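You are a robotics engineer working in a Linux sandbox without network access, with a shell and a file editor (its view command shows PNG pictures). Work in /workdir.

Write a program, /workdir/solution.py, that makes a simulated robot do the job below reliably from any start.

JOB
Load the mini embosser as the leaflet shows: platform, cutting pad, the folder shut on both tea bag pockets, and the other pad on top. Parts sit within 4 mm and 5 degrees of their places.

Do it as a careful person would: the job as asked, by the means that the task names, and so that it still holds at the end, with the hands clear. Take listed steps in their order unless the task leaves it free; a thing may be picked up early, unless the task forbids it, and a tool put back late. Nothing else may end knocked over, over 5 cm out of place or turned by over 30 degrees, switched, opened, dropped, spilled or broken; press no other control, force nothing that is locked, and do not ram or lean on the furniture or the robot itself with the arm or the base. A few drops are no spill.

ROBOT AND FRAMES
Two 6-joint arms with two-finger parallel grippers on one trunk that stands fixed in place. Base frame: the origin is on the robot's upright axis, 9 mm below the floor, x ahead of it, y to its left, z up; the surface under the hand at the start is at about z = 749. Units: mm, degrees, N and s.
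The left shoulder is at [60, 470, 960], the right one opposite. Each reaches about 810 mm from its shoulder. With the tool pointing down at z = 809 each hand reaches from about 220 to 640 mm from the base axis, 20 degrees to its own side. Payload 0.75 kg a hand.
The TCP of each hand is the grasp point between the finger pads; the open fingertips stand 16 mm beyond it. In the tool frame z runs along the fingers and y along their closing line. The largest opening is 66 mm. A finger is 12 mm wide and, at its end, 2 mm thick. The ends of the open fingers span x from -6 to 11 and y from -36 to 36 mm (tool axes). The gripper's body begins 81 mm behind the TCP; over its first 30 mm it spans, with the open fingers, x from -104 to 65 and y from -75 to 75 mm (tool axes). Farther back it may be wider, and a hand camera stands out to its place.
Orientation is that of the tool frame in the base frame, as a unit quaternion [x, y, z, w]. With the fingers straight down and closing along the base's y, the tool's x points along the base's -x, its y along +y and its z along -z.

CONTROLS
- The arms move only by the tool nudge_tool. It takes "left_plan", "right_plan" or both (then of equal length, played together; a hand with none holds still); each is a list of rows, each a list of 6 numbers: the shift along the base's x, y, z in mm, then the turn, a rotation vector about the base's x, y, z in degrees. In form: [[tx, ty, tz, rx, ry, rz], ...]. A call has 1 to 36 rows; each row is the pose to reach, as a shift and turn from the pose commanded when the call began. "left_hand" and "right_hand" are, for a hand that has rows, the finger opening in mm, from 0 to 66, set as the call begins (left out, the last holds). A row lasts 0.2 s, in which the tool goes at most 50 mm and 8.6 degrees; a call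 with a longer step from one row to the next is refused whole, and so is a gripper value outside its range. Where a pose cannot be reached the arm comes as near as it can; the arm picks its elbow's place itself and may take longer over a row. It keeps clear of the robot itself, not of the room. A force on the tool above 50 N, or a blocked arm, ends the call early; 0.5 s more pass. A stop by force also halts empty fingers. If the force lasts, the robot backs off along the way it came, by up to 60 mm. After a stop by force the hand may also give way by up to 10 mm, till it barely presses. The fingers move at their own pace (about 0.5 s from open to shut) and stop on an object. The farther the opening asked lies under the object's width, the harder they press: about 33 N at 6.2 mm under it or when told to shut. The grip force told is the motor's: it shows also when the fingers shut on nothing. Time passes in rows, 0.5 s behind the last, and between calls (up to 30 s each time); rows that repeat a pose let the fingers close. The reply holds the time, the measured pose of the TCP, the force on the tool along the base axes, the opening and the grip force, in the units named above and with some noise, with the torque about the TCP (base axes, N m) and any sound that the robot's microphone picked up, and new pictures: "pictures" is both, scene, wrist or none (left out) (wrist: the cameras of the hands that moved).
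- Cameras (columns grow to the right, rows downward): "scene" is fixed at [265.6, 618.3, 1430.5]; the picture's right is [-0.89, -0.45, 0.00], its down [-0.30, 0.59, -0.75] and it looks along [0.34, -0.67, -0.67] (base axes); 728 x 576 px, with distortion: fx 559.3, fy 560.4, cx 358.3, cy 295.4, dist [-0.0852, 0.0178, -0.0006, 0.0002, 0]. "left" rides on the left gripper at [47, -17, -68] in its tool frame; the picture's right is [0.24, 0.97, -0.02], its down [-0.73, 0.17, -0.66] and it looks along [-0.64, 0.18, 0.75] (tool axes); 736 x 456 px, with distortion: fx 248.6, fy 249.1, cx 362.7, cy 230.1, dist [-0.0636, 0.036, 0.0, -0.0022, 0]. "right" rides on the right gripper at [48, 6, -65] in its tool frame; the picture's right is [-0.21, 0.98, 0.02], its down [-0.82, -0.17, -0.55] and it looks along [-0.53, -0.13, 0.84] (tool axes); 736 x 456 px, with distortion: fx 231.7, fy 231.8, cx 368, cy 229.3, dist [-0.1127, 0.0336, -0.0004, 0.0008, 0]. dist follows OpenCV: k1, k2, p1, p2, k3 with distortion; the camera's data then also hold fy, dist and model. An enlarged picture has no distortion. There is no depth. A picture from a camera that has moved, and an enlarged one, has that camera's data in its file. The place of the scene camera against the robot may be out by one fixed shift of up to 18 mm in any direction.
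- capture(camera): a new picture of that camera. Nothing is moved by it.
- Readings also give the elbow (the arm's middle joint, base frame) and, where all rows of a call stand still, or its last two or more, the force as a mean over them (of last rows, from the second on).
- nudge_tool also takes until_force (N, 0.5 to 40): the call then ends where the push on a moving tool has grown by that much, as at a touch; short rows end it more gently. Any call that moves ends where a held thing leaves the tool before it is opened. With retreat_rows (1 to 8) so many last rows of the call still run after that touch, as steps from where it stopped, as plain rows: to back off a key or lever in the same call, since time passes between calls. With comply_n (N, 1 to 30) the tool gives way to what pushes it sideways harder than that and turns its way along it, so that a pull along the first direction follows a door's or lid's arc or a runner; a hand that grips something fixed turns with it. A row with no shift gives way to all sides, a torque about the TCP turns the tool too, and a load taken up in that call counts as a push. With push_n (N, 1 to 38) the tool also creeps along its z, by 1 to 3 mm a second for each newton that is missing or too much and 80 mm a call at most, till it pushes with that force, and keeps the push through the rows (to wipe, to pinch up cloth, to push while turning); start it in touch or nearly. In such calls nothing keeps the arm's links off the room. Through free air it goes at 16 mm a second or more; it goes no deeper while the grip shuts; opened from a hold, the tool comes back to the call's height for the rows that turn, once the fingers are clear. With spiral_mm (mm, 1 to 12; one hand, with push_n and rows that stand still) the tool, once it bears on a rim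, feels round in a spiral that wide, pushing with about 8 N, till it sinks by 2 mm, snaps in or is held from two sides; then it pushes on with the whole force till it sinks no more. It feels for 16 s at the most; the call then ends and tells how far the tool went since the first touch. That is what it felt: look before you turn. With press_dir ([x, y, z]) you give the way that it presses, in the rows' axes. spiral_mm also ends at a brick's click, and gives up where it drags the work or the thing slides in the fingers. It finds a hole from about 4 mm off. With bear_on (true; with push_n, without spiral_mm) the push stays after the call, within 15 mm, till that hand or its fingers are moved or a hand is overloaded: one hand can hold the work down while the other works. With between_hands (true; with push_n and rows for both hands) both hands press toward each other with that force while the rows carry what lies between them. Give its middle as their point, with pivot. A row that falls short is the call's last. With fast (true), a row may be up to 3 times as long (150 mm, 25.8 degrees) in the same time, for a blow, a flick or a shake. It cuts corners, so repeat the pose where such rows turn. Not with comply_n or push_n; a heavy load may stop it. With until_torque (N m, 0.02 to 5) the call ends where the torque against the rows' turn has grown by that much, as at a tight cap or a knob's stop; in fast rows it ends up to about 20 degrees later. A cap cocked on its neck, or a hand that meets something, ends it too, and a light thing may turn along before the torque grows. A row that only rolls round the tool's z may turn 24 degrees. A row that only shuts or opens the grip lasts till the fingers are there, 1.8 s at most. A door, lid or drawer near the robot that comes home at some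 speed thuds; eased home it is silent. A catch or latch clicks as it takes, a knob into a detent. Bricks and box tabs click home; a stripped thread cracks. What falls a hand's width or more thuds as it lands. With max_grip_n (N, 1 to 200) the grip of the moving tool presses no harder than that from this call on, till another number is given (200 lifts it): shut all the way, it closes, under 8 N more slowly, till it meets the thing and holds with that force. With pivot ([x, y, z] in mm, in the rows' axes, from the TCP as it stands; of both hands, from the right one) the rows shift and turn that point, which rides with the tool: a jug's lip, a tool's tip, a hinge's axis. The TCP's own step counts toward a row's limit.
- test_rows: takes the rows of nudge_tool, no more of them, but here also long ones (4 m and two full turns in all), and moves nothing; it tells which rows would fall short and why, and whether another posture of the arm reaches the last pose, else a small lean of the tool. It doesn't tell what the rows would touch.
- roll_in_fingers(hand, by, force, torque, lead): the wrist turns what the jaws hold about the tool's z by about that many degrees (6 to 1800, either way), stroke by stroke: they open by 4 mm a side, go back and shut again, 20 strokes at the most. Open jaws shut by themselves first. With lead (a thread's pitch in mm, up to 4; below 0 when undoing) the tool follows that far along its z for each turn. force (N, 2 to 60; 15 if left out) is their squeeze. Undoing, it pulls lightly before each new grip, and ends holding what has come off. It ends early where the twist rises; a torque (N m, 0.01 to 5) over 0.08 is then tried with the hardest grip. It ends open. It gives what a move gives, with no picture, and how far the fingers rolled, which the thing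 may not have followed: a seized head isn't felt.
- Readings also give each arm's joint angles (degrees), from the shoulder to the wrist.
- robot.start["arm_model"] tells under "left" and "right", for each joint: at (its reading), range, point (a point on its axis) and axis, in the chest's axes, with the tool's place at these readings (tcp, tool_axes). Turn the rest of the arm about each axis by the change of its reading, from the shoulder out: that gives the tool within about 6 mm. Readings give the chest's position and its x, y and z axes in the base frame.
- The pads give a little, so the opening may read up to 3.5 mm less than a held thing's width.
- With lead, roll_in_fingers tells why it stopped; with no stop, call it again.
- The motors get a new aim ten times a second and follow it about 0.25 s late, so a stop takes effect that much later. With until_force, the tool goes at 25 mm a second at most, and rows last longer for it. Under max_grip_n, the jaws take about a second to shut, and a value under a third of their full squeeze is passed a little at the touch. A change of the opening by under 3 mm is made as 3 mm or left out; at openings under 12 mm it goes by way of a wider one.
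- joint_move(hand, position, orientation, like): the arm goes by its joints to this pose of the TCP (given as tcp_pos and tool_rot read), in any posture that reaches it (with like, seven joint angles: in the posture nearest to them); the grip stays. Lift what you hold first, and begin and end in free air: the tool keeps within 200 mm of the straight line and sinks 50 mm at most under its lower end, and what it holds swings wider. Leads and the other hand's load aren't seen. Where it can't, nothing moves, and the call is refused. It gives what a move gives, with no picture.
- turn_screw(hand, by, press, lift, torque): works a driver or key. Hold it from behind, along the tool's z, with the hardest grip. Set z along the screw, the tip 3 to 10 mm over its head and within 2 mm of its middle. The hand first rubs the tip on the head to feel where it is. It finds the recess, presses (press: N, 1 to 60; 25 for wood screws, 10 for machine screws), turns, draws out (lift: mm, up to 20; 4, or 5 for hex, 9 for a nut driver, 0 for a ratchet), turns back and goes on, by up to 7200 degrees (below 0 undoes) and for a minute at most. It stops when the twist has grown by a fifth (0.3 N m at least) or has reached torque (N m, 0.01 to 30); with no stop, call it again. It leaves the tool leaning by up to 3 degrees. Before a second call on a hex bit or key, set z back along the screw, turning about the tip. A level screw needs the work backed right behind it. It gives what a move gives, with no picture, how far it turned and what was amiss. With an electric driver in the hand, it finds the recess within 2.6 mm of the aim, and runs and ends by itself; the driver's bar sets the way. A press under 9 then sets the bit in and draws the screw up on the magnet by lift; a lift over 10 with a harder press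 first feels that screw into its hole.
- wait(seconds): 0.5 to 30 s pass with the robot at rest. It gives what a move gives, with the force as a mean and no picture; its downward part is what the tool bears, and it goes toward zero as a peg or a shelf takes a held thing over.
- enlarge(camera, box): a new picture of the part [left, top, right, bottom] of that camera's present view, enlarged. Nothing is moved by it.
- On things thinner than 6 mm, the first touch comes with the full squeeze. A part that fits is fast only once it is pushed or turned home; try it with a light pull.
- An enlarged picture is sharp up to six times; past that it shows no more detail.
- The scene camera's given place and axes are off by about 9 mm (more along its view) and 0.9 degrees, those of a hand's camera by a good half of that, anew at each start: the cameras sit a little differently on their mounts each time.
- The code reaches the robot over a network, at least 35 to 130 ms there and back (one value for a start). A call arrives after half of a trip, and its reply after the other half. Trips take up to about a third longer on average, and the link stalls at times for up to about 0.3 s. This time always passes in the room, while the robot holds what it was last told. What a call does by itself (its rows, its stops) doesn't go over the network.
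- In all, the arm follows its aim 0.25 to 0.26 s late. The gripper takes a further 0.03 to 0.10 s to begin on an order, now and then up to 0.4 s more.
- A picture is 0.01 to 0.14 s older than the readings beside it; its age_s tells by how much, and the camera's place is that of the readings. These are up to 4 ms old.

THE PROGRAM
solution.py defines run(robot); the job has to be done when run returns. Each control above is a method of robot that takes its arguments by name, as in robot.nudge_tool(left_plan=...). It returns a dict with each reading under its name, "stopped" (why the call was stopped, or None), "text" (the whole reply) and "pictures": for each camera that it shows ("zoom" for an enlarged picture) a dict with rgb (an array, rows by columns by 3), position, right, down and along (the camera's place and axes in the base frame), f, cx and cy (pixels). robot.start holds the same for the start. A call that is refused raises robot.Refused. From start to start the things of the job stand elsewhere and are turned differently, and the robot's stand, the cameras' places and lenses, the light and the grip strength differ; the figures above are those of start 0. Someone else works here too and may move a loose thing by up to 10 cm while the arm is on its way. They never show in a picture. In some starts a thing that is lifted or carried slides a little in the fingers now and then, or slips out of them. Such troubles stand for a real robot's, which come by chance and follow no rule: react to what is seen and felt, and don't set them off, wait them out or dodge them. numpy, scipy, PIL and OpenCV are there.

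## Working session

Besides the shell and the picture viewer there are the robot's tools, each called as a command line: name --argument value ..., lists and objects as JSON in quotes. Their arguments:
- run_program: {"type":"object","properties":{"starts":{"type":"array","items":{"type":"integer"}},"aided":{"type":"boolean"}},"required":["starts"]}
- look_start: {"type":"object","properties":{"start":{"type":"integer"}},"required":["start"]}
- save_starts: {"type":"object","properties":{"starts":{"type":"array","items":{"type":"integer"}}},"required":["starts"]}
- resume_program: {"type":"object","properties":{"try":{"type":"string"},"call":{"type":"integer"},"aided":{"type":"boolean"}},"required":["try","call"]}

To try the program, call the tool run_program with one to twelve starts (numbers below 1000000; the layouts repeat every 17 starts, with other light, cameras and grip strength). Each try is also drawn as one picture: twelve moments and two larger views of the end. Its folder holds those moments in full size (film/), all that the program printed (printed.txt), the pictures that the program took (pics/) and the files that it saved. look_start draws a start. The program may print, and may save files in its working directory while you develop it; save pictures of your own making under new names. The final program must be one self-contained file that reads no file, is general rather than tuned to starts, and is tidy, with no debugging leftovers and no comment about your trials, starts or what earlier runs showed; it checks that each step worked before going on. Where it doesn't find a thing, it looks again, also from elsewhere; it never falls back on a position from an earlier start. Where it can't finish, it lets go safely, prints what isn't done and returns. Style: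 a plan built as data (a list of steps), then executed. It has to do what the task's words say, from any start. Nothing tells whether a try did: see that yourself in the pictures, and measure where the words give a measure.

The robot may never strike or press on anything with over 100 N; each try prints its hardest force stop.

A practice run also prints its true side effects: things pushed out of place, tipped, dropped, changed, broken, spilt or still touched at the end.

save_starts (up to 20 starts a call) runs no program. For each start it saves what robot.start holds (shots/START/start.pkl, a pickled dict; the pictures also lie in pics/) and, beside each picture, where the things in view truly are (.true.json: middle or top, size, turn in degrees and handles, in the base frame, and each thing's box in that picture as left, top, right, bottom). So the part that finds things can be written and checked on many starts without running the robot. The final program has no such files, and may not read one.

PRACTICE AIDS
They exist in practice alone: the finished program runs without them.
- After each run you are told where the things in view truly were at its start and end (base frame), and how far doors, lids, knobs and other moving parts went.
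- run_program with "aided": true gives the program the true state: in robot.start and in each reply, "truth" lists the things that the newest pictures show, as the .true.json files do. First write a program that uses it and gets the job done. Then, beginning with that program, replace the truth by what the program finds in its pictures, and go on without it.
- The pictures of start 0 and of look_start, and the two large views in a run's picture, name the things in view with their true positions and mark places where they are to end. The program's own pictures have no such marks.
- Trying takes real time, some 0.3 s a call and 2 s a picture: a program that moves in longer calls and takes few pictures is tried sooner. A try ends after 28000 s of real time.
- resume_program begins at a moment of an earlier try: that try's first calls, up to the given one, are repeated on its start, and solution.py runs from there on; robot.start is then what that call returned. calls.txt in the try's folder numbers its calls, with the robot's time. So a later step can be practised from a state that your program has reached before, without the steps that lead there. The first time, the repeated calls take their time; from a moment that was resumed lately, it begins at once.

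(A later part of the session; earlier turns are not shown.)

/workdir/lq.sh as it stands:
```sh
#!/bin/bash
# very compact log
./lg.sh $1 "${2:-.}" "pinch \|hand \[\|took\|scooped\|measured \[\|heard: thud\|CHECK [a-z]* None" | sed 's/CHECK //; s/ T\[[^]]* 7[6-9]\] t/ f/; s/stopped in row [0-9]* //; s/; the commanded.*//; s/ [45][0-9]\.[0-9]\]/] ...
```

```bash
cd /workdir && cat src/a2_const.py src/i_bench.py src/j_carry.py
```

```text
# The board and the embosser that is fixed on it, in the board frame.
BOARD_HALF = (330.0, 160.0)
GRID_HALF = (320.0, 150.0)
GRID_CELL = 10.0
BED_ENDS = (-200.0, 75.0)
BED_V = 75.0
STACK_U = 15.0
RAIL_INNER, RAIL_OUTER, RAIL_TOP = 30.4, 38.0, 33.5
# The embosser's bed, housing and crank as boxes, each by its lowest and its highest corner.
EMBOSSER = (((-200, 37, 0), (75, 113, 33.5)), ((-115, 25, 0), (-55, 125, 98)), ((-130, -25, 50), (-72, 25, 80)))
LEAFLET = ((-330, 215, 0), (290, 400, 260))
STAND = ((-300, -600, 0), (175, 600, 833))      # the robot's own, in the base frame

# The hands: the middle of the fingertips' ends in the tool frame, and the joints' dead bands.
TIP = (2.5, 0.0, 16.0)
HEEL = (-5.6, 0.0, .15)     # in the tip frame: the fingers' lowest corner while the hand leans
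WIDE_OPEN = 66.0
DEAD_BAND = (.16, 1.05, .36, .15, .16, .05)
JOINT_JITTER = (.1, .1, .16, .18, .15, .18)
# What stands out farthest from the hand, in the tip frame: a bracket, the camera, the jaws' rail.
HAND = [(x, side * y, z) for x, y, z in ((-104, 25, -116), (-60, 25, -97), (65, 35, -70), (0, 75, -97)) for side in (-1, 1)]
# How a finger widens from its end, with y counted from the jaw's face.
FINGER_BACK = ((0, 4, 0), (-8, 16, -21), (7, 16, -21), (-15, 30, -46), (20, 30, -46))
# A finger's outline as its camera sees it, in the tip frame with y counted from the jaw's face:
# start, end and the way out, for its end, its inner edge and two stretches of its outer edge.
FINGER_OUTLINE = (((4.2, 1.2, 2.7), (-3.9, -.3, -2.2), (0, -1, 1)),
                  ((-3.4, -.2, .3), (-17.6, 4.0, -36.7), (0, -1, 0)),
                  ((4.1, 3.8, .3), (7.3, 16.0, -21.3), (1, 0, 0)),
                  ((8.1, 19.1, -26.7), (20.0, 30.0, -46.0), (1, 0, 0)))
# The middle of the space that the hands work in, in the base frame; the search for the board starts there.
WORKSPACE = (440.0, -60.0, 755.0)

# ---------------------------------------------------------------- looking round the board

FROM_ABOVE = (0, 12, 24, 36)        # by how much a look may come from the robot's side, the best first


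class Bench:
    """Both arms, what is in their way, and where the loose parts were last seen."""

    # Where each hand looks from at first, as (u, v, z, yaw, lean, roll), the postures well apart.
    ROUNDS = {"left": ((-235, -100, 130, 180, 30, 0), (-260, -60, 100, 140, 15, 0), (-235, -100, 110, 90, 10, 0),
                       (-235, -110, 100, 10, 0, 0), (-235, -100, 90, 190, 30, 15), (-235, -115, 70, 180, 35, 0)),
              "right": ((220, -50, 130, 0, 30, 0), (240, 100, 120, 0, 30, 15), (180, 20, 110, 90, 0, 0),
                        (50, 50, 130, -10, 45, 15), (-60, -100, 100, 0, 40, 10), (40, -100, 80, 0, 35, 0),
                        (220, -60, 70, 0, 42, 0))}

    def __init__(self, robot):
        self.left, self.right = Arm(robot, "left"), Arm(robot, "right")
        self.loose = defaultdict(list)      # for each kind, the poses of those that still lie about
        self.laid = defaultdict(list)       # and of those on the stack
        self.stands = []        # where parts lay raised on sticks, with their kinds
        self.bed = None         # the embosser's frame: the board's, shifted along with the embosser
        self.flap_up = False
        self.holder = None      # while a part is held: the arm, where it may let go, and its least opening

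    def note_laid(self, kind, frame):
        self.laid[kind].append(frame)
        del self.loose[kind][:1]

    def floor_under(self, kind, frame, tip):
        """How low the fingers may go beside a part."""
        fingers = carry(tip, [(0, side * WIDE_OPEN / 2, 0) for side in (-1, -.6, .6, 1)]) * (1, 1, 0)
        if inside(fingers, EMBOSSER[0], 8).any():
            return max(frame[2, 3] - kind.thickness + .3, RAIL_TOP + 1)
        return -.5

    def let_go(self, kind):
        """After a mishap: puts back what a hand may still hold, opens the hands and draws them back."""
        if self.holder is not None:
            (arm, put_back, least), self.holder = self.holder, None
            self.loose[kind].insert(0, arm.tip)
            if arm.opening > least:
                with suppress(Trouble):
                    arm.swing(shifted(put_back, z=15), arm.tip[2, 3] + 10)
                    arm.move(put_back, step=8)
        for arm in (self.right, self.left):
            with suppress(Trouble):
                arm.jaws(min(arm.opening + 12, WIDE_OPEN))
                arm.draw_back(*((0, 0, 15) - 25 * arm.tip[:3, 2]))
        self.park(self.left)

    def obstacles(self):
        top = max((frame[2, 3] for frames in self.laid.values() for frame in frames), default=0)
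        boxes = [*EMBOSSER, LEAFLET, ((-400, -400, -50), (500, 400, 8)),
                 ((STACK_U - 73, BED_V - 29, 0), (STACK_U + 73, BED_V + 29, top))]
        if self.flap_up:
            boxes.append(((STACK_U - 68, BED_V + 25, 0), (STACK_U + 68, BED_V + 34, top + 59)))
        return boxes

    def fits(self, arm, tip):
        """Whether the arm can take a pose with its hand touching nothing."""
        hand = carry(tip, HAND)
        return (not any(inside(hand, box, 5).any() for box in self.obstacles())
                and not inside(carry(inv(arm.model.base), hand), STAND, 3).any() and arm.posture(tip) is not None)

    @staticmethod
    def grazes_embosser(tip, opening):
        back = np.add(FINGER_BACK, (0, opening / 2, 0))
        fingers = carry(tip, np.vstack([back, back * (1, -1, 1)])).clip((-np.inf, -np.inf, 1))
        return any(inside(fingers, box).any() for box in EMBOSSER)

    def follow_board(self, view):
        """Makes up for the loose board having been shifted, as a view of it shows."""
        found = find_camera(view, view.frame, (15, 3))
        shift = np.eye(4) if found is None else levelled(found[0] @ inv(view.frame), 0)
        if norm(shift[:2, 3]) > 2 or abs(yaw_of(shift)) > .6:
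            view.frame = shift @ view.frame
            for arm in (self.left, self.right):
                arm.model.shift_board(shift)

    def travel(self, arm, goal, **options):
        """Takes an empty hand to a pose, high over whatever stands on its way."""
        here = arm.tip
        if norm(between(here, goal)[:2]) < 40 and norm(between(here, goal)[3:]) < 25 and not self.near_embosser(goal):
            return arm.move(goal, **options)
        floor = 125 if self.near_embosser(here) or self.near_embosser(goal) else 65
        if here[2, 3] < floor - 15:
            arm.draw_back(0, -10, floor - 10 - here[2, 3])
        return arm.swing(goal, floor, **options)

    @staticmethod
    def near_embosser(frame):
        return frame[1, 3] > -10 and -260 < frame[0, 3] < 135

    def look_at(self, arm, point, farther=0.0, rolls=FROM_ABOVE):
        """A view of a point between the open fingers, from above or by one of these angles toward the robot."""
        yaw, side = (0, 1) if arm is self.right else (180, -1)
        askew = max(0, side * np.degrees(unit(arm.model.mount[:3, 3])[1]))
        for roll, lean in product(rolls, (42, 30, 15, 0)):
            axes = tip_pose((0, 0, 0), yaw, lean, side * (roll + askew))[:3, :3]
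            upward = unit(axes @ arm.model.mount[:3, 3])
            height = max(55, .48 * arm.focal - 95) + farther
            if self.near_embosser(pose(point)):
                height = max(height, (122 - point[2]) / upward[2])
            goal = pose(point + upward * height, axes)
            if self.fits(arm, goal):
                return self.travel(arm, goal, grip=WIDE_OPEN, look=True)
        raise Trouble(f"the {arm.side} hand cannot look at {np.round(point)}")

    def inspect(self, rolls=FROM_ABOVE, upset=False):
        """A view of the stack in the embosser's frame; it also tells where board and embosser stand now."""
        view = self.look_at(self.right, (STACK_U, BED_V, 50.0), rolls=rolls)
        if upset or not view.located:
            self.follow_board(view)
        if rolls == FROM_ABOVE:
            guess, stack = np.eye(4) if self.bed is None else self.bed, pose((STACK_U, BED_V, 0))
            seen = see_bed(view, guess)
            if seen is None and self.bed is None:
                seen = see_bed(self.look_at(self.right, (BED_ENDS[1], BED_V, 50.0)), guess)
                if seen is None:
                    raise Trouble("the embosser's bed is not to be seen")
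            self.bed = seen if seen is not None and norm(between(guess @ stack, seen @ stack)) > 1.7 else guess
        view.frame = inv(self.bed) @ view.frame
        return view

    def go_round(self, arm):
        """Views of one hand's side of the board; the first round also calibrates the arm."""
        stops = [tip_pose(stop[:3], *stop[3:]) for stop in self.ROUNDS[arm.side]]
        toward_middle = -np.sign(stops[0][0, 3])
        for along, across in ((60, 60), (120, 40), (40, 0), (-20, 90), (60, 130), (140, 110)):
            first = shifted(stops[0], toward_middle * along, across, 25)
            if not arm.model.sightings and arm.posture(first) is not None:
                arm.swing(first, 150, grip=WIDE_OPEN, look=True)
        if not arm.model.sightings:
            raise Trouble(f"the {arm.side} hand's camera does not find the board")
        views = [arm.swing(stop, 125, grip=WIDE_OPEN, look=True) for stop in stops if arm.posture(stop) is not None]
        arm.model.add_fingers(views)
        return views

    def survey(self):
        """Looks over the whole board and notes where the loose parts lie."""
        self.park(self.right)
        views = self.go_round(self.left)
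        self.park(self.left)
        self.loose[FOLDER] = self.lying(views, FOLDER, (-170, -20), (200, 180))
        views = self.go_round(self.right)
        for kind in (PLATFORM, PAD, POCKET):
            self.loose[kind] = self.lying(views, kind, (110, 0), (280, 200))
        self.stands += [(kind, frame) for kind, frames in self.loose.items() for frame in frames
                        if frame[2, 3] > kind.thickness + 5]

    def park(self, arm):
        if arm.model.sightings:
            self.travel(arm, tip_pose((-340, -70, 180), 160, 10) if arm is self.left else tip_pose((170, -70, 170), 0, 25))

    def lying(self, views, kind, middle, half, levels=()):
        """The parts of a kind that show in a region, but for those already laid."""
        frames = []
        for level in sorted({kind.thickness, max(kind.thickness, 12), *levels}):
            frames += [frame for frame in search(views, kind, (*middle, level), half, 4)
                       if all(norm(between(frame, other)[:2]) > 20 for other in frames + self.laid[kind])]
        return frames

    def find(self, arm, kind):
        """Goes and looks for a loose part, first where one was last seen; gives its pose and the views."""
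        for again in (False, True):
            if again:
                self.survey()
            while self.loose[kind]:
                last, views = self.loose[kind][0], []
                point = np.r_[last[:2, 3], min(last[2, 3], 25)]
                levels = (30, 45) if self.near_embosser(last) else ()
                for aside, farther, half in ((0, 0, 110), (45, 20, 150), (-20, 70, 190)):
                    views.append(self.look_at(arm, point + (aside, 0, 0), farther))
                    frames = self.lying(views, kind, point[:2], (half, half), levels)
                    if frames:
                        self.loose[kind][0] = min(frames, key=lambda frame: norm(frame[:2, 3] - point[:2]))
                        return self.loose[kind][0], views
                self.loose[kind].pop(0)
        raise Trouble(f"no {kind.name} is to be seen")


# ---------------------------------------------------------------- laying a part that is held by its edges

class Grip(NamedTuple):
    """How the right hand takes a part by its long edges and lets it go again."""
    along: float        # from the part's middle toward the wrist
    depth: float        # of the fingers' heels under its top
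    leans: tuple
    before: float       # the openings to come with, to hold with and to let go with
    shut: float
    after: float
    force: float        # the least squeeze that shows it held
    sag: float          # of its ends, when it hangs in the fingers
    drop: float         # how high it is let go at the least
    rolls: tuple        # how far it may be tipped toward the robot then
    throw: float = 0.0      # how far it glides on as it falls flat
    askew: tuple = (0,)     # how far the hand may be tipped against it when taking it


GRIPS = {PLATFORM: Grip(7, 7.5, (42, 30, 15), WIDE_OPEN, 50, WIDE_OPEN, 10, 0, 1, (0, 4, 8, 12), askew=(0, 4, -4, 8, -8)),
         PAD: Grip(4, 7, (42, 30), WIDE_OPEN, 57.2, WIDE_OPEN, .8, 10, 5, (0, 4, 8, 12, 16)),
         POCKET: Grip(2, 5.5, (35, 42), 54, 42.2, 47, 0, -4, 7, (30, 34), 2.3)}
CLEARANCE = 2.5     # of the fingers' heels over what lies under a part as it is let go
PRESS = 3.0         # how far under a surface the fingers aim to rest on it
SQUASH = 4.5        # the most that the jaws read under the width of a part that they hold


def grasp(grip, lean):
    """The tip's pose in the part's frame."""
    return tip_pose((grip.along * lean / grip.leans[0], 0, -grip.depth), 0, lean) @ inv(pose(HEEL))


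def tipped(kind, frame, roll):
    """A part's pose tipped up about its near edge."""
    return frame @ pose((0, -kind.width / 2, 0), rot((roll, 0, 0))) @ pose((0, kind.width / 2, 0))


def overlap(kind, frame, other_kind, other, margin):
    points = carry(inv(other) @ frame, lattice(kind.length / 2, kind.width / 2, 2))[..., :2]
    return bool((np.abs(points) < (other_kind.length / 2 + margin, other_kind.width / 2 + margin)).all(-1).any())


def choose_way(bench, kind, lying, place):
    """The grasp, the tip's pose for it and where the part is let go.

    If no grasp serves at both ends, that is a free spot on the board where it can be taken anew.
    None if it cannot be taken at all.
    """
    arm, grip = bench.right, GRIPS[kind]

    def fits(tip, rise):
        return bench.fits(arm, tip) and arm.posture(shifted(tip, z=rise)) is not None

    def is_free(spot):
        others = [(other, frame) for other, frames in bench.loose.items() for frame in frames
                  if other is not kind or norm(between(frame, lying)[:2]) > 30]
        return not any(overlap(kind, spot, *other, 10) for other in others + bench.stands)

    direct = [(lean, tipped(kind, shifted(place, v=-grip.throw), roll)) for roll, lean in product(grip.rolls, grip.leans)
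              if lean > 32 or roll == 0]
    spots = [flat(u, v, kind.thickness) for u, v in ((255, 80), (55, -25), (-120, -55), (135, -70), (255, 120))]
    by_a_spot = [(0, spot) for spot in spots if is_free(spot)]
    for askew, (lean, end) in product(grip.askew, direct + by_a_spot):
        held = grasp(grip, lean)
        first = lying @ pose(held[:3, 3], rot((askew, 0, 0)) @ held[:3, :3])
        if bench.grazes_embosser(first, grip.before):
            continue
        if (lean == 0 or abs(yaw_of(lying)) < 100) and fits(first, 35) and fits(end @ held, grip.drop + 10):
            if lean == 0 or abs(arm.posture(first)[5] - arm.posture(end @ held)[5]) < 150:
                return held, first, end
    return None


def seen_again(views, kind, frame):
    """A part's pose bettered by these views, the last of which has to show it still there."""
    loose = 3 * (tilt_of(frame) > 4)
    by_all, agreement = fit_part(views, kind, frame, (1.5, 1.5, 2.5, loose, loose, 1.5, 1), (12, 7, 4, 3))
    for guess in (by_all, frame) if agreement > .6 else (frame,):
        now, score = fit_part(views[-1:], kind, guess, (3, 3, .7, 0, 0, 3, 1), edges=2)
        if score > .5 and guess is by_all and norm(between(guess, now)) < 1.5:
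            return by_all
    if score < .5:
        raise Trouble(f"the {kind.name} is no longer where it was")
    del views[:-1]
    return now


def holds(arm, kind):
    return kind.width - SQUASH < arm.opening < kind.width + 2 and abs(arm.squeeze) >= GRIPS[kind].force


def check_grip(arm, kind):
    if not holds(arm, kind):
        raise Trouble(f"the fingers do not hold the {kind.name}")


def take(bench, kind, lying, views, held, first):
    """Grips a part, looking at it again on the way down; gives the grasp as it came out."""
    arm, grip = bench.right, GRIPS[kind]
    aim = inv(lying) @ first
    bench.travel(arm, shifted(first, z=35), grip=grip.before)
    for height in (grip.depth + 16, grip.depth + 5):
        arm.move(shifted(lying @ aim, z=height), step=10)
        if height < grip.depth + 10:
            arm.settle(shifted(lying @ aim, z=height), (2, 1, 2))
        if views:
            views.append(arm.look())
            lying = seen_again(views, kind, lying)
    goal = lying @ aim
    floor = bench.floor_under(kind, lying, goal)
    goal = shifted(goal, z=max(0, floor - carry(goal, HEEL)[2]))
    arm.move(goal, step=5)
    for firmer, overrun in ((0, 1.2), (0, 1.2), (0, 3), (1, 3), (1, 3)):
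        arm.settle(goal, (2, 1, .7), tries=4)
        arm.jaws(grip.shut - firmer)
        if holds(arm, kind) and arm.opening > grip.shut - overrun:
            break
        arm.jaws(grip.before)
    if arm.opening < grip.shut - .7:
        arm.jaws(arm.opening)       # else the jaws would open again by their least step
    check_grip(arm, kind)
    bench.holder = arm, shifted(arm.tip, z=grip.depth + 1), kind.width - SQUASH
    return shifted(held, *between(aim, inv(lying) @ arm.tip)[:3] * (1, 0, 1))


def in_hand(arm, view, kind, held):
    """The grasp as the view shows it, and how far the part's lower end hangs under its middle."""
    check_grip(arm, kind)
    sag, guess = GRIPS[kind].sag, view.tip @ inv(held)
    fits = [fit_part([view], kind, guess @ pose((slide, 0, 0), rot((0, pitch, 0))), (4, .5, 1, 1.5, 4, 1.5, 3),
                     (10, 6, 4, 3), 4, sag) for slide, pitch in ((0, 0), (-6, 0), (6, 0), (0, -8), (0, 8))]
    frame, score = max(fits, key=lambda fit: fit[1] - .004 * norm(between(guess, fit[0])))
    slid = (inv(frame) @ view.tip)[:3, 3] - held[:3, 3]
    if score < .5 or abs(slid[2]) > 7:
        if kind is POCKET:
            raise Trouble("the pocket is not in the hand")
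        return held, sag
    droop = abs((inv(guess) @ frame)[2, 0]) * kind.length / 2
    return shifted(held, slid[0], 0, slid[2] * (kind is PLATFORM)), max(sag + droop, 0)


def lay(bench, step, lying=None):
    """Brings a part to its place, from the board or from where it lies amiss on the stack."""
    arm, kind, grip, views = bench.right, step.kind, GRIPS[step.kind], []
    if lying is None:
        lying, views = bench.find(arm, kind)
    for _ in range(3):
        way = choose_way(bench, kind, lying, step.place)
        if way is not None or not views:
            break
        drag_clear(bench, step, lying)
        lying, views = bench.find(arm, kind)
    if way is None:
        raise Trouble(f"the {kind.name} lies where it cannot be taken")
    held, end = take(bench, kind, lying, views, *way[:2]), way[2]
    onto_stack, stops, droop = bench.near_embosser(end), [], 0.0
    if views:
        stops.append(shifted(arm.tip @ inv(held), z=20 + grip.sag))
    if views and onto_stack:
        gate = shifted(end, 165) if lying[0, 3] > 150 and lying[1, 3] > 20 else shifted(end, 25, -105)
        stops.append(shifted(gate, z=grip.drop + 8))
    for stop in stops:
        held, droop = in_hand(arm, arm.move(shifted(stop @ held, z=droop), step=15, look=True), kind, held)
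    goal = shifted(end @ held, z=max(grip.drop, CLEARANCE - carry(held, HEEL)[2] - kind.thickness))
    if not views:
        arm.move(shifted(arm.tip, z=6 + grip.sag), step=6)
    elif onto_stack:
        arm.move(shifted(goal, 8, z=7 + droop), step=12)
    else:
        arm.swing(shifted(goal, z=20))
    arm.move(shifted(goal, z=7), step=10)
    arm.settle(shifted(goal, z=7), (2, .8, 2), tries=4)
    if kind.opacity == 1:
        slid = between(held, in_hand(arm, arm.look(), kind, held)[0])
        goal = moved(goal, slid * (norm(slid) > 2.5))
    check_grip(arm, kind)
    arm.move(goal, step=5)
    arm.settle(goal, tries=4, spare=1)
    arm.jaws(grip.after)
    bench.holder = None
    arm.draw_back(8, -tilt_of(end) / 2, 25)
    if not onto_stack:
        bench.loose[kind][0] = end
        lay(bench, step)


def slide(bench, step, lying):
    """Slides a flat part to its place with the fingertips resting on it."""
    arm, place = bench.right, step.place
    holds = (tip_pose((0, 0, 0), yaw - yaw_of(place) + yaw_of(inv(lying) @ place) / 2, lean) @ inv(pose(HEEL))
             for yaw, lean in product((-45, -30, -60), (30, 42)))
    hold = first_of(hold for hold in holds if all(bench.fits(arm, end @ hold) for end in (lying, place)))
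    bench.travel(arm, shifted(lying @ hold, 8, -8, 25), grip=12)
    arm.move(shifted(lying @ hold, z=5), step=8)
    arm.settle(shifted(lying @ hold, z=5), (3, 3, 1.2))
    for deeper in (0, 1.5, 3):
        arm.press(shifted(lying @ hold, z=-PRESS - deeper))
        if carry(arm.tip, HEEL)[2] < lying[2, 3] + .6:
            break
    goal = aim = shifted(place @ inv(lying) @ arm.tip, z=-PRESS - deeper)
    for _ in range(3):
        arm.press(aim)
        miss = between(arm.tip, goal)[:2]
        if norm(miss) < 1:
            break
        aim = shifted(aim, *.8 * miss)
    arm.move(shifted(arm.tip, z=6), shifted(arm.tip, 8, -8, 25), step=6)


def drag_clear(bench, step, lying):
    """Slides a part that cannot be taken away from the embosser, or else toward the hand's side of the board."""
    spot = lying[:2, 3]
    away = spot - (np.clip(spot[0], *BED_ENDS), BED_V)
    if norm(away) > 130 or spot[1] > BED_V:
        away = np.subtract((220, 60) if spot[1] > BED_V else (120, -50), spot)
    goal = shifted(levelled(lying, step.kind.thickness if tilt_of(lying) > 6 else None), *35 * unit(away))
    slide(bench, step._replace(place=goal), levelled(lying))
    bench.loose[step.kind][0] = goal
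```

```bash
cd /workdir && cat src/k_folder.py src/l_plan.py
```

```text
# ---------------------------------------------------------------- the folder

# The right hand's pose when it pinches the flap, seen from the hinge with y along the flap.
FLAP_PINCH = turned((-90, 0, 0)) @ tip_pose((30, 2, 36), 0, 47)
PINCHED = .45          # the least opening that the jaws read with half of the folder between them
PINCH_SLIP = 5.0        # how far the base slides out of the fingers as they turn it into their line


def check_pinch(arm):
    if not PINCHED < arm.opening < 3:
        raise Trouble(f"the {arm.side} hand does not hold the folder")


def scoop(bench, folder, views):
    """Pinches the base's left end with the left hand and lifts it; gives the tip's pose in the folder's frame."""
    arm, opening = bench.left, 24
    end, yaw = (1, -30) if abs(yaw_of(folder)) > 90 else (-1, 160)

    def at(inward, up, lean=56):
        axes = (levelled(folder) @ tip_pose((0, 0, 0), yaw, lean) @ flat(0, 0, 0, 90))[:3, :3]
        point = carry(folder, (end * (FOLDER.length / 2 - inward), 11, 0)) + (0, 0, up)
        return pose(point - axes[:, 1] * opening / 2, axes)

    views.append(bench.travel(arm, at(-10, 45), grip=opening, look=True))
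    folder = seen_again(views, FOLDER, folder)
    arm.move(at(-10, 2))
    arm.settle(at(-10, 2), (3, 2, 2))
    arm.move(at(-10, -10), step=5)
    arm.settle(at(-10, -10), (3, 2, 1), tries=4)
    arm.move(at(9, -10), step=4)
    arm.jaws(0)
    bench.holder = arm, at(15, 2, 65), PINCHED
    x, y, _ = carry(inv(levelled(folder)), arm.tip[:3, 3])
    arm.move(at(15, 35, 65), at(20, 75, 65), step=8, look=True)
    check_pinch(arm)
    return tip_pose((x + end * PINCH_SLIP, y, -1), yaw, 90) @ flat(0, 0, 0, 90)


def hand_over(bench, held):
    """Passes the folder from the left hand, which has its base, to the right, which takes its flap."""
    left, right = bench.left, bench.right
    if held[0, 3] < 0:
        offers = [pose((u, -115, 65)) @ turned((0, 7, 0), (65, 0, 0)) for u in (-90, -60, -120)]
    else:
        offers = [pose((u, -80, 90)) @ turned((0, 0, -90), (0, -80, 0)) for u in (-110, -80, -140)]
    pinch, back = pose(HINGE) @ FLAP_PINCH, pose((0, 0, -55))
    offers = [offer for offer in offers if all(arm.posture(offer @ tip @ way) is not None
                                               for arm, tip in ((left, held), (right, pinch)) for way in (np.eye(4), back))]
    if not offers:
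        raise Trouble("the hands cannot meet")
    goal = offers[0] @ held
    left.swing(goal, goal[2, 3] + 15, look=True)
    left.settle(goal, (3, 3, 3))
    check_pinch(left)
    goal = left.tip @ inv(held) @ pinch
    right.swing(goal @ back @ back, 130, grip=40)
    right.move(goal @ back, look=True)
    right.move(goal, step=15)
    right.settle(goal, (1.5, 1.5, 1.5))
    right.look()
    right.jaws(0)
    check_pinch(right)
    left.jaws(30)
    bench.holder = right, flap_hold(flat(-120, -70, 14), -20), PINCHED
    left.draw_back(*left.tip[:3, :3] @ back[:3, 3])


def flap_hold(folder, roll, y=HINGE[1], z=HINGE[2], x=0.0, pinch=FLAP_PINCH):
    """The right tip's pose on the upright flap, with the hinge at that point of the folder's frame."""
    return folder @ pose((x, y, z), rot((90 + roll, 0, 0))) @ pinch


def measure_pinch(bench):
    """Shows the folder to the left hand's camera; gives the right tip's pose on the flap."""
    left, right = bench.left, bench.right
    shown = flap_hold(flat(-60, -100, 80), -45)
    left.draw_back(-70, 0, 40)
    if norm(between(right.tip, shown)[3:]) > 45:
        right.move(shifted(right.tip, 50, z=150 - right.tip[2, 3]))
        right.swing(shifted(shown, z=45))
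    right.move(shown, look=True)
    views = []
    for roll in (30, 12):
        check_pinch(right)
        guess = right.tip @ inv(pose(HINGE) @ FLAP_PINCH)
        views.append(bench.look_at(left, guess[:3, 3], 30, (roll, roll - 10, roll - 20)))
        folder, score = fit_part(views, FOLDER, guess, (6, 6, 1, 3, 1, 5, 0), (22, 14, 8, 5, 3))
        if score > .65:
            guess = guess @ levelled(inv(guess) @ folder, 0)
            break
    left.draw_back(-100, 20, 30)
    bench.park(left)
    return inv(guess @ pose(HINGE)) @ right.tip


def lay_folder(bench, step):
    """Lays the folder's base on the stack and leaves the flap upright, where the hinge's friction holds it."""
    arm, place = bench.right, step.place
    roll = next((roll for roll in (3, 6, 9, 12) if arm.posture(flap_hold(place, roll, 32, 20)) is not None), 16)
    bench.park(arm)
    hand_over(bench, scoop(bench, *bench.find(bench.left, FOLDER)))
    pinch = measure_pinch(bench)

    def at(*hinge):
        return flap_hold(place, roll, *hinge, pinch=pinch)

    arm.swing(at(-140, 50, 15))
    arm.move(at(-60, 44, 10), look=True)
    check_pinch(arm)
    arm.move(at(5, 44, 8), at(20, 33, 6), at(26.5, 14, 3), step=8, look=True)
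    arm.settle(at(HINGE[1], 12), (2, 1.2, 2), tries=3)
    arm.move(at(HINGE[1], 4), step=4)
    arm.settle(at(HINGE[1], 4), (1.5, 1, .7), tries=3, spare=2)
    arm.look()
    check_pinch(arm)
    arm.jaws(16)
    bench.holder, bench.flap_up = None, True
    if roll > 6:
        arm.move(pose(flap_hold(place, 0, HINGE[1] + 6, 5)[:3, 3], flap_hold(place, roll + 5)[:3, :3]), step=3)
    arm.move(shifted(arm.tip, 37, 0, 34), step=10, look=True)


def shut_flap(bench, step):
    """Leads the flap down with its top edge loose between the fingers."""
    arm, folder = bench.right, bench.bed @ bench.laid[FOLDER][0]

    def arc(lean, least_roll, most_roll):
        poses = []
        for angle, beyond, depth in ((90, 0, -22), (90, 0, 18), (75, 8, 18), (60, 8, 18), (45, 8, 18), (30, 8, 18),
                                     (20, 8, 12), (10, 8, 4), (6, 8, 0)):
            axes = tip_pose((0, 0, 0), 0, lean, np.clip(85 - angle, least_roll, most_roll))[:3, :3]
            edge = carry(flap_pose(np.eye(4), angle), (10, FLAP.width / 2, 0))
            poses.append(folder @ pose(edge + axes @ (0, beyond, depth) * (0, 1, 1), axes))
        return poses[:-1] + [shifted(poses[-1], v=-15)]

    arcs = (arc(lean, least, most) for most, least, lean in product((55, 45), (12, 20, 28), (40, 30, 48, 20)))
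    above, astride, *down = first_of(arc for arc in arcs if arm.can_pass(*arc))
    bench.travel(arm, above, grip=44, look=True)
    arm.settle(above, (3, 2, 3))
    arm.move(astride, step=8)
    for opening in (30, 22, 16):
        arm.jaws(opening)
    arm.move(*down, step=5, look=True)
    bench.flap_up = False
    arm.draw_back(10, -20, 40)


# ---------------------------------------------------------------- the plan

def see_part(bench, step, before, after):
    """An opaque part's pose if it lies level on the stack."""
    kind, place = step.kind, step.place
    guesses = [place, *Chart([after], place[:3, 3], (90, 60)).candidates(kind, 3)]
    fits = [fit_part([after], kind, guess, (4, 4, .2, 0, 0, 4, 0), (9, 5, 3), faint=kind.green) for guess in guesses]
    for frame, score in sorted(fits, key=lambda fit: -fit[1]):
        distinct = score > .6 if kind.green else score > .4 and end_contrast([after], kind, frame) > .2
        frame = identify([after], kind, frame) if distinct else None
        if frame is not None and all(norm(between(frame, other)[:2]) > 20 for other in bench.laid[kind]):
            return frame
    return None


def see_layer(bench, step, before, after):
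    return new_layer(before, after, step.kind, step.place)


def see_open_folder(bench, step, before, after):
    """The base's pose if it lies on the stack; the flap has to stand and veil what is behind it."""
    folder = new_layer(before, after, FOLDER, step.place) if bench.flap_up else None
    if folder is not None and change(before, after, flap_pose(folder, 90) @ pose((0, 3, 0)), 62, 25) < .07:
        raise Trouble("the folder's flap does not stand open")
    return folder


def see_shut_folder(bench, step, before, after):
    """The flap's pose if it lies on the pockets, which show where the folder has got to."""
    shift, green = veiled_pockets(after, POCKETS_PLACE, bench.laid[POCKET])
    bench.flap_up = green > .35
    for kind in (FOLDER, POCKET):
        bench.laid[kind] = [shift @ frame for frame in bench.laid[kind]]
    return None if bench.flap_up else bench.laid[FOLDER][0] @ inv(FOLDER_PLACE) @ step.place


class Step(NamedTuple):
    what: str
    kind: Kind
    place: np.ndarray       # of the part's top, in the embosser's frame
    act: Callable
    check: Callable         # gives the part's pose on the stack, or None
    mend: Callable          # takes it from there to its place
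    leeway: float = 2.3     # in mm and degrees
    rolls: tuple = FROM_ABOVE      # from how far toward the robot the check may look


FOLDER_PLACE = flat(STACK_U, BED_V + .7, 48.7)
POCKETS_PLACE = flat(STACK_U, BED_V, 49.7)
PLAN = [
    Step("the platform on the embosser's bed", PLATFORM, flat(STACK_U, BED_V, 43.7), lay, see_part, lay),
    Step("a cutting pad on the platform", PAD, flat(STACK_U, BED_V, 46.7), lay, see_layer, lay),
    Step("the open folder on the pad", FOLDER, FOLDER_PLACE, lay_folder, see_open_folder, slide, 3.5, (20, 26, 32)),
    Step("the inner pocket in the folder", POCKET, shifted(POCKETS_PLACE, -31.4), lay, see_part, slide),
    Step("the outer pocket in the folder", POCKET, shifted(POCKETS_PLACE, 31.4), lay, see_part, slide),
    Step("the folder shut", FLAP, flat(STACK_U, BED_V, 52.7), shut_flap, see_shut_folder, slide),
    Step("the other pad on top", PAD, flat(STACK_U, BED_V, 55.7), lay, see_layer, lay),
]


def carry_out(bench, step):
    """Works at one step till a look at the stack shows it done."""
    before, lying = bench.inspect(step.rolls), None
    if step.kind is POCKET:
        step = step._replace(place=bench.laid[FOLDER][0] @ inv(FOLDER_PLACE) @ step.place)
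    for attempt in range(6):
        on_board = step._replace(place=bench.bed @ step.place)
        try:
            if lying is None:
                step.act(bench, on_board)
            else:
                step.mend(bench, on_board, bench.bed @ lying)
        except Trouble as trouble:
            print(f"{step.what}: {trouble}")
            bench.let_go(step.kind)
            bench.inspect(upset=True)
        lying = step.check(bench, step, before, bench.inspect(step.rolls))
        if lying is not None:
            off = between(step.place, lying)
            if max(norm(off[:2]), abs(off[5]) / 1.3) < step.leeway + .25 * attempt:
                bench.note_laid(step.kind, lying)
                return
    raise Trouble("it did not work in several attempts")


def run(robot):
    bench, steps = Bench(robot), list(PLAN)
    try:
        bench.survey()
        while steps:
            carry_out(bench, steps[0])
            steps.pop(0)
    except Trouble as trouble:
        print(f"Stopped, as {trouble}. Not done: {'; '.join(step.what for step in steps)}.")
    bench.park(bench.right)
```

```bash
cd /workdir && cat lg.sh && ./lq.sh 044
```

```text
#!/bin/bash
# lg.sh RUN [from-pattern]
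for d in runs/$1_start*; do echo "== ${d#runs/}"; sed -n "/${2:-.}/,\$p" $d/dev.txt | grep -v "checkpoint\|cpu" | grep -v "${3:-zzzz}" | sed 's/  */ /g; s/\. / /g; s/\.\]/]/g; s/\[ /[/g; s/ \]/]/g; s/\.0 / /g; s/ t0//g; s/cutting //g; s/ end .*//; s/TRUE/T/g' | cut -c1-140; done

== 044_start10|[64] platform [14.3 75.9] 0.1 T[15 75] 0 |[86] pad [15.5 76.5] 0 T[17 75] 0 |[127] P the right arm cannot reach [-30 -45 150]|[138] P the left arm cannot reach [-47 -82 84]|[148] P the left arm cannot reach [-47 -82 82]|[158] P the left arm cannot reach [-46 -82 82]|[168] P the left arm cannot reach [-47 -82 82]|[178] P the left arm cannot reach [-47 -82 83]|[185] P the open folder on the pad; the inner pocket in the folder; the outer |
== 044_start12|[31] !! (right hand): the held thing left the tool|[31] P the right arm was stopped: (right hand): the held thing left the tool; the c|[75] !! (right hand): the held thing left the tool|[75] P the right arm was stopped: (right hand): the held thing left the tool; the c|[97] !! (right hand): the held thing left the tool|[97] P the right arm was stopped: (right hand): the held thing left the tool; the c|[129] platform [13.6 76.1] -0 T[14 76] 0 |[153] pad [13 75.5] 0 T[14 74] 0 |[191] folder [14 78] -0.8 T[15 75] 0 f 91.6 |[216] pocket [-15.9 78.7] -0.5 T[-16 79] -1 f 91.6 |[240] pocket [45.8 76] -0.1 T[46 76] 0 f 91.6 |[250] flap [14 77.3] -0 T[14 75] t -0 |[257] slid|[259] flap [14 77.3] -0 T[15 75] t -0 |[284] pad [15.5 74.5] 0 T[16 75] 0 T[15 74] 0 |
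== 044_start13|[62] platform [13.5 74.4] 0.4 T[14 75] 0 |[82] pad [14 75.5] 0 T[14 76] 0 |[115] folder [14 79] -0.8 T[15 76] 0 f 92.1 |[131] P the right arm cannot reach [5 -31 76]|[150] P the right arm cannot reach [5 -30 74]|[169] P the right arm cannot reach [4 -29 72]|[189] P the right arm cannot reach [6 -30 72]|[211] P the right arm cannot reach [5 -30 73]|[231] P the right arm cannot reach [5 -30 73]|[241] P the inner pocket in the folder; the outer pocket in the folder; the fo|
== 044_start14|[60] platform [14.3 74.4] 0.3 T[14 75] 0 |[83] pad [14 74.5] 0 T[14 74] 0 |[124] folder [16.5 77.5] 0 T[17 75] 0 f 90.9 |[143] pocket [-15.2 77.5] 4.2 T[-15 77] 5 f 90.9 |[151] slid|[153] pocket [-13.6 75.4] 3.4 T[-13 75] 4 f 90.9 |[160] slid|[162] pocket [-16.1 78] 0.9 T[-15 78] 1 f 90.9 |[183] pocket [51.1 74.7] -2.5 T[52 75] -2 f 90.9 |[188] slid|[190] pocket [46.8 77.9] -0.6 T[48 77] 0 f 90.9 |[200] flap [16.5 76.8] 0 T[17 75] t -0 |[207] slid|[209] flap [14 75.8] 0 T[14 74] t -0 |[229] pad [15 75] 0.8 T[16 74] 1 T[14 74] 0 |
== 044_start15|[44] platform [15.9 74.7] -0.4 T[16 75] -1 |[66] pad [14 75.5] -0.8 T[14 76] -1 |[110] folder [15 76.5] -0.8 T[15 75] -1 f 92.3 |[132] pocket [-15.9 77.3] -0.8 T[-16 77] -1 f 92.3 |[151] pocket [44.9 75.7] -0.4 T[45 75] 0 f 92.3 |[161] flap [15.5 75.3] -0 T[16 74] t -0 |[176] !! (right hand): the held thing left the tool|[176] P the right arm was stopped: (right hand): the held thing left the tool|[186] pad [28 47.5] -0.8 T[14 76] -1 T[16 74] -1 |[205] pad [16.5 73.5] -0.8 T[17 75] 0 T[16 72] -2 |
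== 044_start16|[69] platform [28 68.6] 0.7 T[13 75] 0 t6 |[85] platform [22.1 67.7] 0.2 T[-1 82] 1 t5 |[100] platform [16.5 67.4] -0.5 T[-8 89] 1 t4 |[111] !! (right hand): the held thing left the tool|[111] P the right arm was stopped: (right hand): the held thing left the tool; the |[119] platform [11.5 75.9] -0 T[-11 100] 5 |[133] platform [14.6 75] -0.2 T[-7 99] 5 |[146] !! (right hand): the held thing left the tool|[146] P the right arm was stopped: (right hand): the held thing left the tool|[156] pad None T[199 -2 10] 0 t3 |[176] pad [13.5 75] 0 T[-8 98] 6 |[219] folder [15.5 77.5] 0 T[-7 100] 6 f 93 |[240] slid|[263] slid|[283] P the right arm cannot reach [-100 -171]|[328] P the right arm cannot reach [-105 -71 4]|[338] !! (right hand): the force on the tool passed its limit at 68 N (the readings are fr|[338] P (right hand): the force on the tool passed its limit at 68 N (the readin|
== 044_start20|[63] platform [24 74.7] -0.2 T[24 76] 0 |[81] platform [24.7 75.9] -0.2 T[24 76] 0 |[98] platform [15.6 74.1] -0 T[15 74] 0 |[116] pad [12.5 75] 0 T[12 74] 0 |[133] pad [15 75] 0 T[15 74] 1 |[178] folder [15.5 78.5] 0 T[15 76] 1 f 86.8 |[200] pocket [-16.1 78.6] 4.5 T[-1 79] 5 f 86.8 |[206] slid|[208] pocket [-16.3 78.5] 4.4 T[-1 79] 5 f 86.8 |[214] slid|[216] pocket [-16.6 79.2] 4.1 T[-1 79] 4 f 86.8 |[222] slid|[224] pocket [-16.5 79.4] 3.9 T[-1 79] 4 f 86.8 |[246] pocket [47.8 76.9] 1.1 T[63 78] 1 f 86.8 |[256] flap [32.5 77.8] 0 T[15 77] t -0 |[264] slid|[266] flap [15.5 76.1] -0.8 T[-2 75] t -0 |[289] pad [14 74.5] 0.8 T[14 74] 1 T[-2 75] 0 |
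== 044_start21|[38] platform [14.8 74.4] 0.2 T[14 75] 0 |[57] pad [13.5 74.5] 0 T[14 74] 0 |[101] folder [15.5 74.5] 0 T[14 74] 0 f 90.1 |[122] pocket [-15.6 74] 1.6 T[-16 74] 2 f 90.1 |[145] pocket [46.4 72.5] 1.6 T[46 72] 2 f 90.1 |[155] flap [16 72.8] -0.8 T[14 73] t -0 |[161] slid|[163] flap [15 75.3] 0.8 T[13 75] t -0 |[185] pad [15.5 75.5] 0 T[14 75] 0 T[13 75] 1 |
```

```bash
cd /workdir && cat devrun.py && cat devlog.py && cat tr.py tc.py tt.py sh2.py
```

```text
# ---- development: log the steps against the truth (never part of the final program)
import builtins
def print(*a, **k):
    if 'file' in k: return builtins.print(*a, **k)
    say('PRINT', *a)
DEV['T'] = {}
def true_now(name, near=None):
    st = DEV['start'].get('truth')
    if not st: return ''
    b = [t for t in st if 'board' in t['name']][0]; B = inv(flat(*b['centre'], b['yaw']))
    for c, n, r in DEV['replies'][::-1]:
        ts = [t for t in r.get('truth') or [] if name in t['name']]
        if ts:
            t = ts[0] if near is None else min(ts, key=lambda t: norm(carry(B, t['centre']) - near[:3, 3]))
            return f"TRUE{carry(B, t['centre']).round()} {wrap(t['yaw'] - b['yaw']) if 'yaw' in t else ''} t{t.get('tilt', '')} {t.get('now', '')}"
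def tname(kind): return {'folder': 'embossing folder'}.get(kind.name, kind.name)
def fs(f): return None if f is None else f"{f[:3, 3].round(1)} {yaw_of(f):.1f} t{tilt_of(f):.0f}"
def wrapf(name, after):
    f = globals()[name]
    def g(*a, **k):
        r = f(*a, **k); after(r, *a); return r
    g.__name__ = name; globals()[name] = g
wrapf('take', lambda r, bench, kind, lying, *a: say('took', kind.name, fs(lying), true_now(tname(kind), lying), 'open', bench.right.opening, bench.right.squeeze, 'held', r[:3, 3]))
wrapf('in_hand', lambda r, arm, view, kind, held: say(' hand', (r[0][:3, 3] - held[:3, 3]).round(1), 'droop %.1f' % r[1], fs(view.tip @ inv(r[0])), true_now(tname(kind), view.tip)))
wrapf('scoop', lambda r, bench, folder, *a: say('scooped', fs(folder), '->', fs(bench.left.tip @ inv(r)), true_now('embossing folder')))
wrapf('check_pinch', lambda r, arm: say(' pinch', arm.side, arm.opening, fs(arm.tip @ inv(pose(HINGE) @ FLAP_PINCH) @ pose((0, 56.3, -1))) if arm.side == 'right' else '', true_now('flap')))
wrapf('measure_pinch', lambda r, bench: say('measured', between(FLAP_PINCH, r).round(1), fs(bench.right.tip @ inv(r) @ pose((0, 28.5, -1))), true_now('flap')))
wrapf('slide', lambda r, *a: say('slid'))
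for _n in ('see_part', 'see_layer', 'see_open_folder', 'see_shut_folder'):
    wrapf(_n, lambda r, bench, step, b, a: say('CHECK', step.kind.name, fs(r), true_now(tname(step.kind), step.place), true_now('flap') if bench.flap_up else '', true_now('embossing folder') if step is PLAN[-1] else ''))
PLAN = [s._replace(**{k: globals()[getattr(s, k).__name__] for k in ('act', 'check', 'mend')}) for s in PLAN]
def save_bench(name, bench):
    checkpoint(name, bench.left, bench.right)
    pickle.dump({k: v for k, v in dict(loose={a.name: b for a, b in bench.loose.items()}, laid={a.name: b for a, b in bench.laid.items()}, stands=[(a.name, b) for a, b in bench.stands], flap_up=bench.flap_up).items()}, open(name + '.bench', 'wb'))
wrapf('carry_out', lambda r, bench, step: save_bench(f'step{sum(map(len, bench.laid.values()))}', bench))
def load_bench(robot, name):
    bench = Bench.__new__(Bench); K = {k.name: k for k in (PLATFORM, PAD, FOLDER, FLAP, POCKET)}
    bench.left, bench.right = restore(robot, name + '.ckpt'); d = pickle.load(open(name + '.bench', 'rb'))
    bench.loose, bench.laid = (defaultdict(list, {K[a]: b for a, b in d[w].items()}) for w in ('loose', 'laid'))
    bench.stands = [(K[a], b) for a, b in d['stands']]; bench.flap_up = d['flap_up']; bench.holder = None; bench.bed = np.eye(4)
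    return bench
RESUME = None
def resumed(robot):
    bench = load_bench(robot, RESUME)
    for step in PLAN[int(RESUME[-1]):STOP]: carry_out(bench, step)
STOP = 7
_run = run
def run(robot):
    DEV['start'] = robot.start
    del PLAN[STOP:]
    dev_run(resumed if RESUME else _run, robot)


# ---- development logging (never part of the final program)
import pickle, traceback, time
np.set_printoptions(precision=2, suppress=True, linewidth=200)
DEV = {"views": [], "calls": 0, "log": open("dev.txt", "w"), "replies": []}
def say(*a):
    print(f"[{DEV['calls']}]", *a, file=DEV["log"], flush=True)
class Logged:
    def __init__(self, robot):
        self._r = robot; self.start = robot.start; self.Refused = robot.Refused
    def __getattr__(self, name):
        f = getattr(self._r, name)
        def call(**k):
            DEV["calls"] += 1
            r = f(**k)
            DEV["last"] = r
            DEV["replies"].append((DEV["calls"], name, {a: b for a, b in r.items() if a not in ("pictures",)}))
            t = r.get("text", "")
            if r.get("stopped") or "sound" in t or "hear" in t: say("!!", r.get("stopped"), [l for l in t.splitlines() if "sound" in l or "hear" in l])
            return r
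        return call
_picture = Arm.picture
def _logged_picture(self, reply):
    v = _picture(self, reply)
    p = reply["pictures"][self.side]
    v.call = DEV["calls"]
    DEV["views"].append(dict(call=DEV["calls"], side=self.side, pic={a: b for a, b in p.items() if a != "rgb"}, frame=v.frame, tip=v.tip,
        joints=v.joints, opening=v.opening, located=v.located, clear=np.packbits(v.clear), truth=reply.get("truth"),
        jpg=cv2.imencode(".png", np.asarray(p["rgb"])[..., :3])[1]))
    return v
Arm.picture = _logged_picture
def dev_run(body, robot):
    t = time.process_time()
    try: body(Logged(robot))
    except Exception:
        say(traceback.format_exc()); print(traceback.format_exc()[-400:])
    finally:
        say("cpu", time.process_time() - t)
        pickle.dump(dict(views=DEV["views"], replies=DEV["replies"], start={a: b for a, b in robot.start.items() if a != "pictures"}), open("views.pkl", "wb"))

def checkpoint(name, *arms):
    out = []
    for a in arms:
        d = {k: v for k, v in vars(a).items() if k not in ("robot", "chain", "model")}
        out.append((d, vars(a.chain), {k: v for k, v in vars(a.model).items() if k != "chain"}))
    pickle.dump(out, open(name + ".ckpt", "wb")); say("checkpoint", name)
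def restore(robot, path):
    arms = []
    for d, c, m in pickle.load(open(path, "rb")):
        a = Arm.__new__(Arm); vars(a).update(d); a.robot = robot
        a.chain = Chain.__new__(Chain); vars(a.chain).update(c)
        a.model = Calibration.__new__(Calibration); vars(a.model).update(m); a.model.chain = a.chain
        arms.append(a)
    return arms
from dev import *
V,d=load_views(sys.argv[1]);b=[t for t in d['start']['truth'] if 'board' in t['name']][0];B=inv(board_of(d['start']['truth']));a,z=int(sys.argv[2]),int(sys.argv[3]);seen=[]
for c,n,r in d['replies']:
    if a<=c<=z and r.get('truth'):
        out=[]
        for t in r['truth']:
            if any(k in t['name'] for k in sys.argv[4:]):
                x=np.r_[t['centre'],t.get('yaw',0),t.get('tilt',0),t.get('now',0)]
                if any(k==t['name'] and np.abs(x-y).max()<1.5 for k,y in seen[-8:]): continue
                seen.append((t['name'],x))
                out.append(f"{t['name'].split()[-1]} {carry(B,t['centre']).round().astype(int).tolist()} {round(wrap(t['yaw']-b['yaw'])) if 'yaw' in t else ''} {t.get('tilt','')} {t.get('now','')}".replace(', ',','))
        if out: print(c,' | '.join(out),end=' ; ')
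print()
from dev import *
# tc.py RUN from to name [minz]: per-call truth and tip
V,d=load_views(sys.argv[1]);b=[t for t in d['start']['truth'] if 'board' in t['name']][0];B=inv(board_of(d['start']['truth']))
for c,n,r in d['replies']:
    if int(sys.argv[2])<=c<=int(sys.argv[3]) and 'right_opening' in r:
        ts=[t for t in r['truth'] if sys.argv[4] in t['name']]
        if ts:
            t=min(ts,key=lambda t:norm(np.subtract(t['centre'],r['right_tcp_pos'])))
            print(c,r['right_opening'],carry(B,t['centre']).round().astype(int).tolist(),round(wrap(t.get('yaw',0)-b['yaw'])),t.get('tilt'),end=' ; ')
print()
from dev import *
# tt.py RUN step from to : heel of right hand per call
V,d=load_views(sys.argv[1]);L,R=arms_of(sys.argv[1],sys.argv[2])
for c,n,r in d['replies']:
    if int(sys.argv[3])<=c<=int(sys.argv[4]) and 'right_opening' in r:
        R.read(r);h=carry(R.tip,HEEL)
        if h[2]<58: print(c,' '.join('%.1f'%x for x in h),'F%.0f'%r['right_force'][2],end=' ; ')
print()
from dev import *
# usage: sh2.py scale cols run:call ...
ims=[];C={}
for a in sys.argv[3:]:
    run,c=a.split(':')
    if run not in C: C[run]=load_views(run)
    V,d=C[run];l=min(V,key=lambda l:abs(l.call-int(c)));v=l()
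    im=u8(255*(v.rgb/255)**.7);cv2.putText(im,f'{run[4:]}:{v.call}',(5,28),0,.8,(255,0,0),2);ims.append(im)
mont(ims,'my/a.png',int(sys.argv[2]),float(sys.argv[1]))
```

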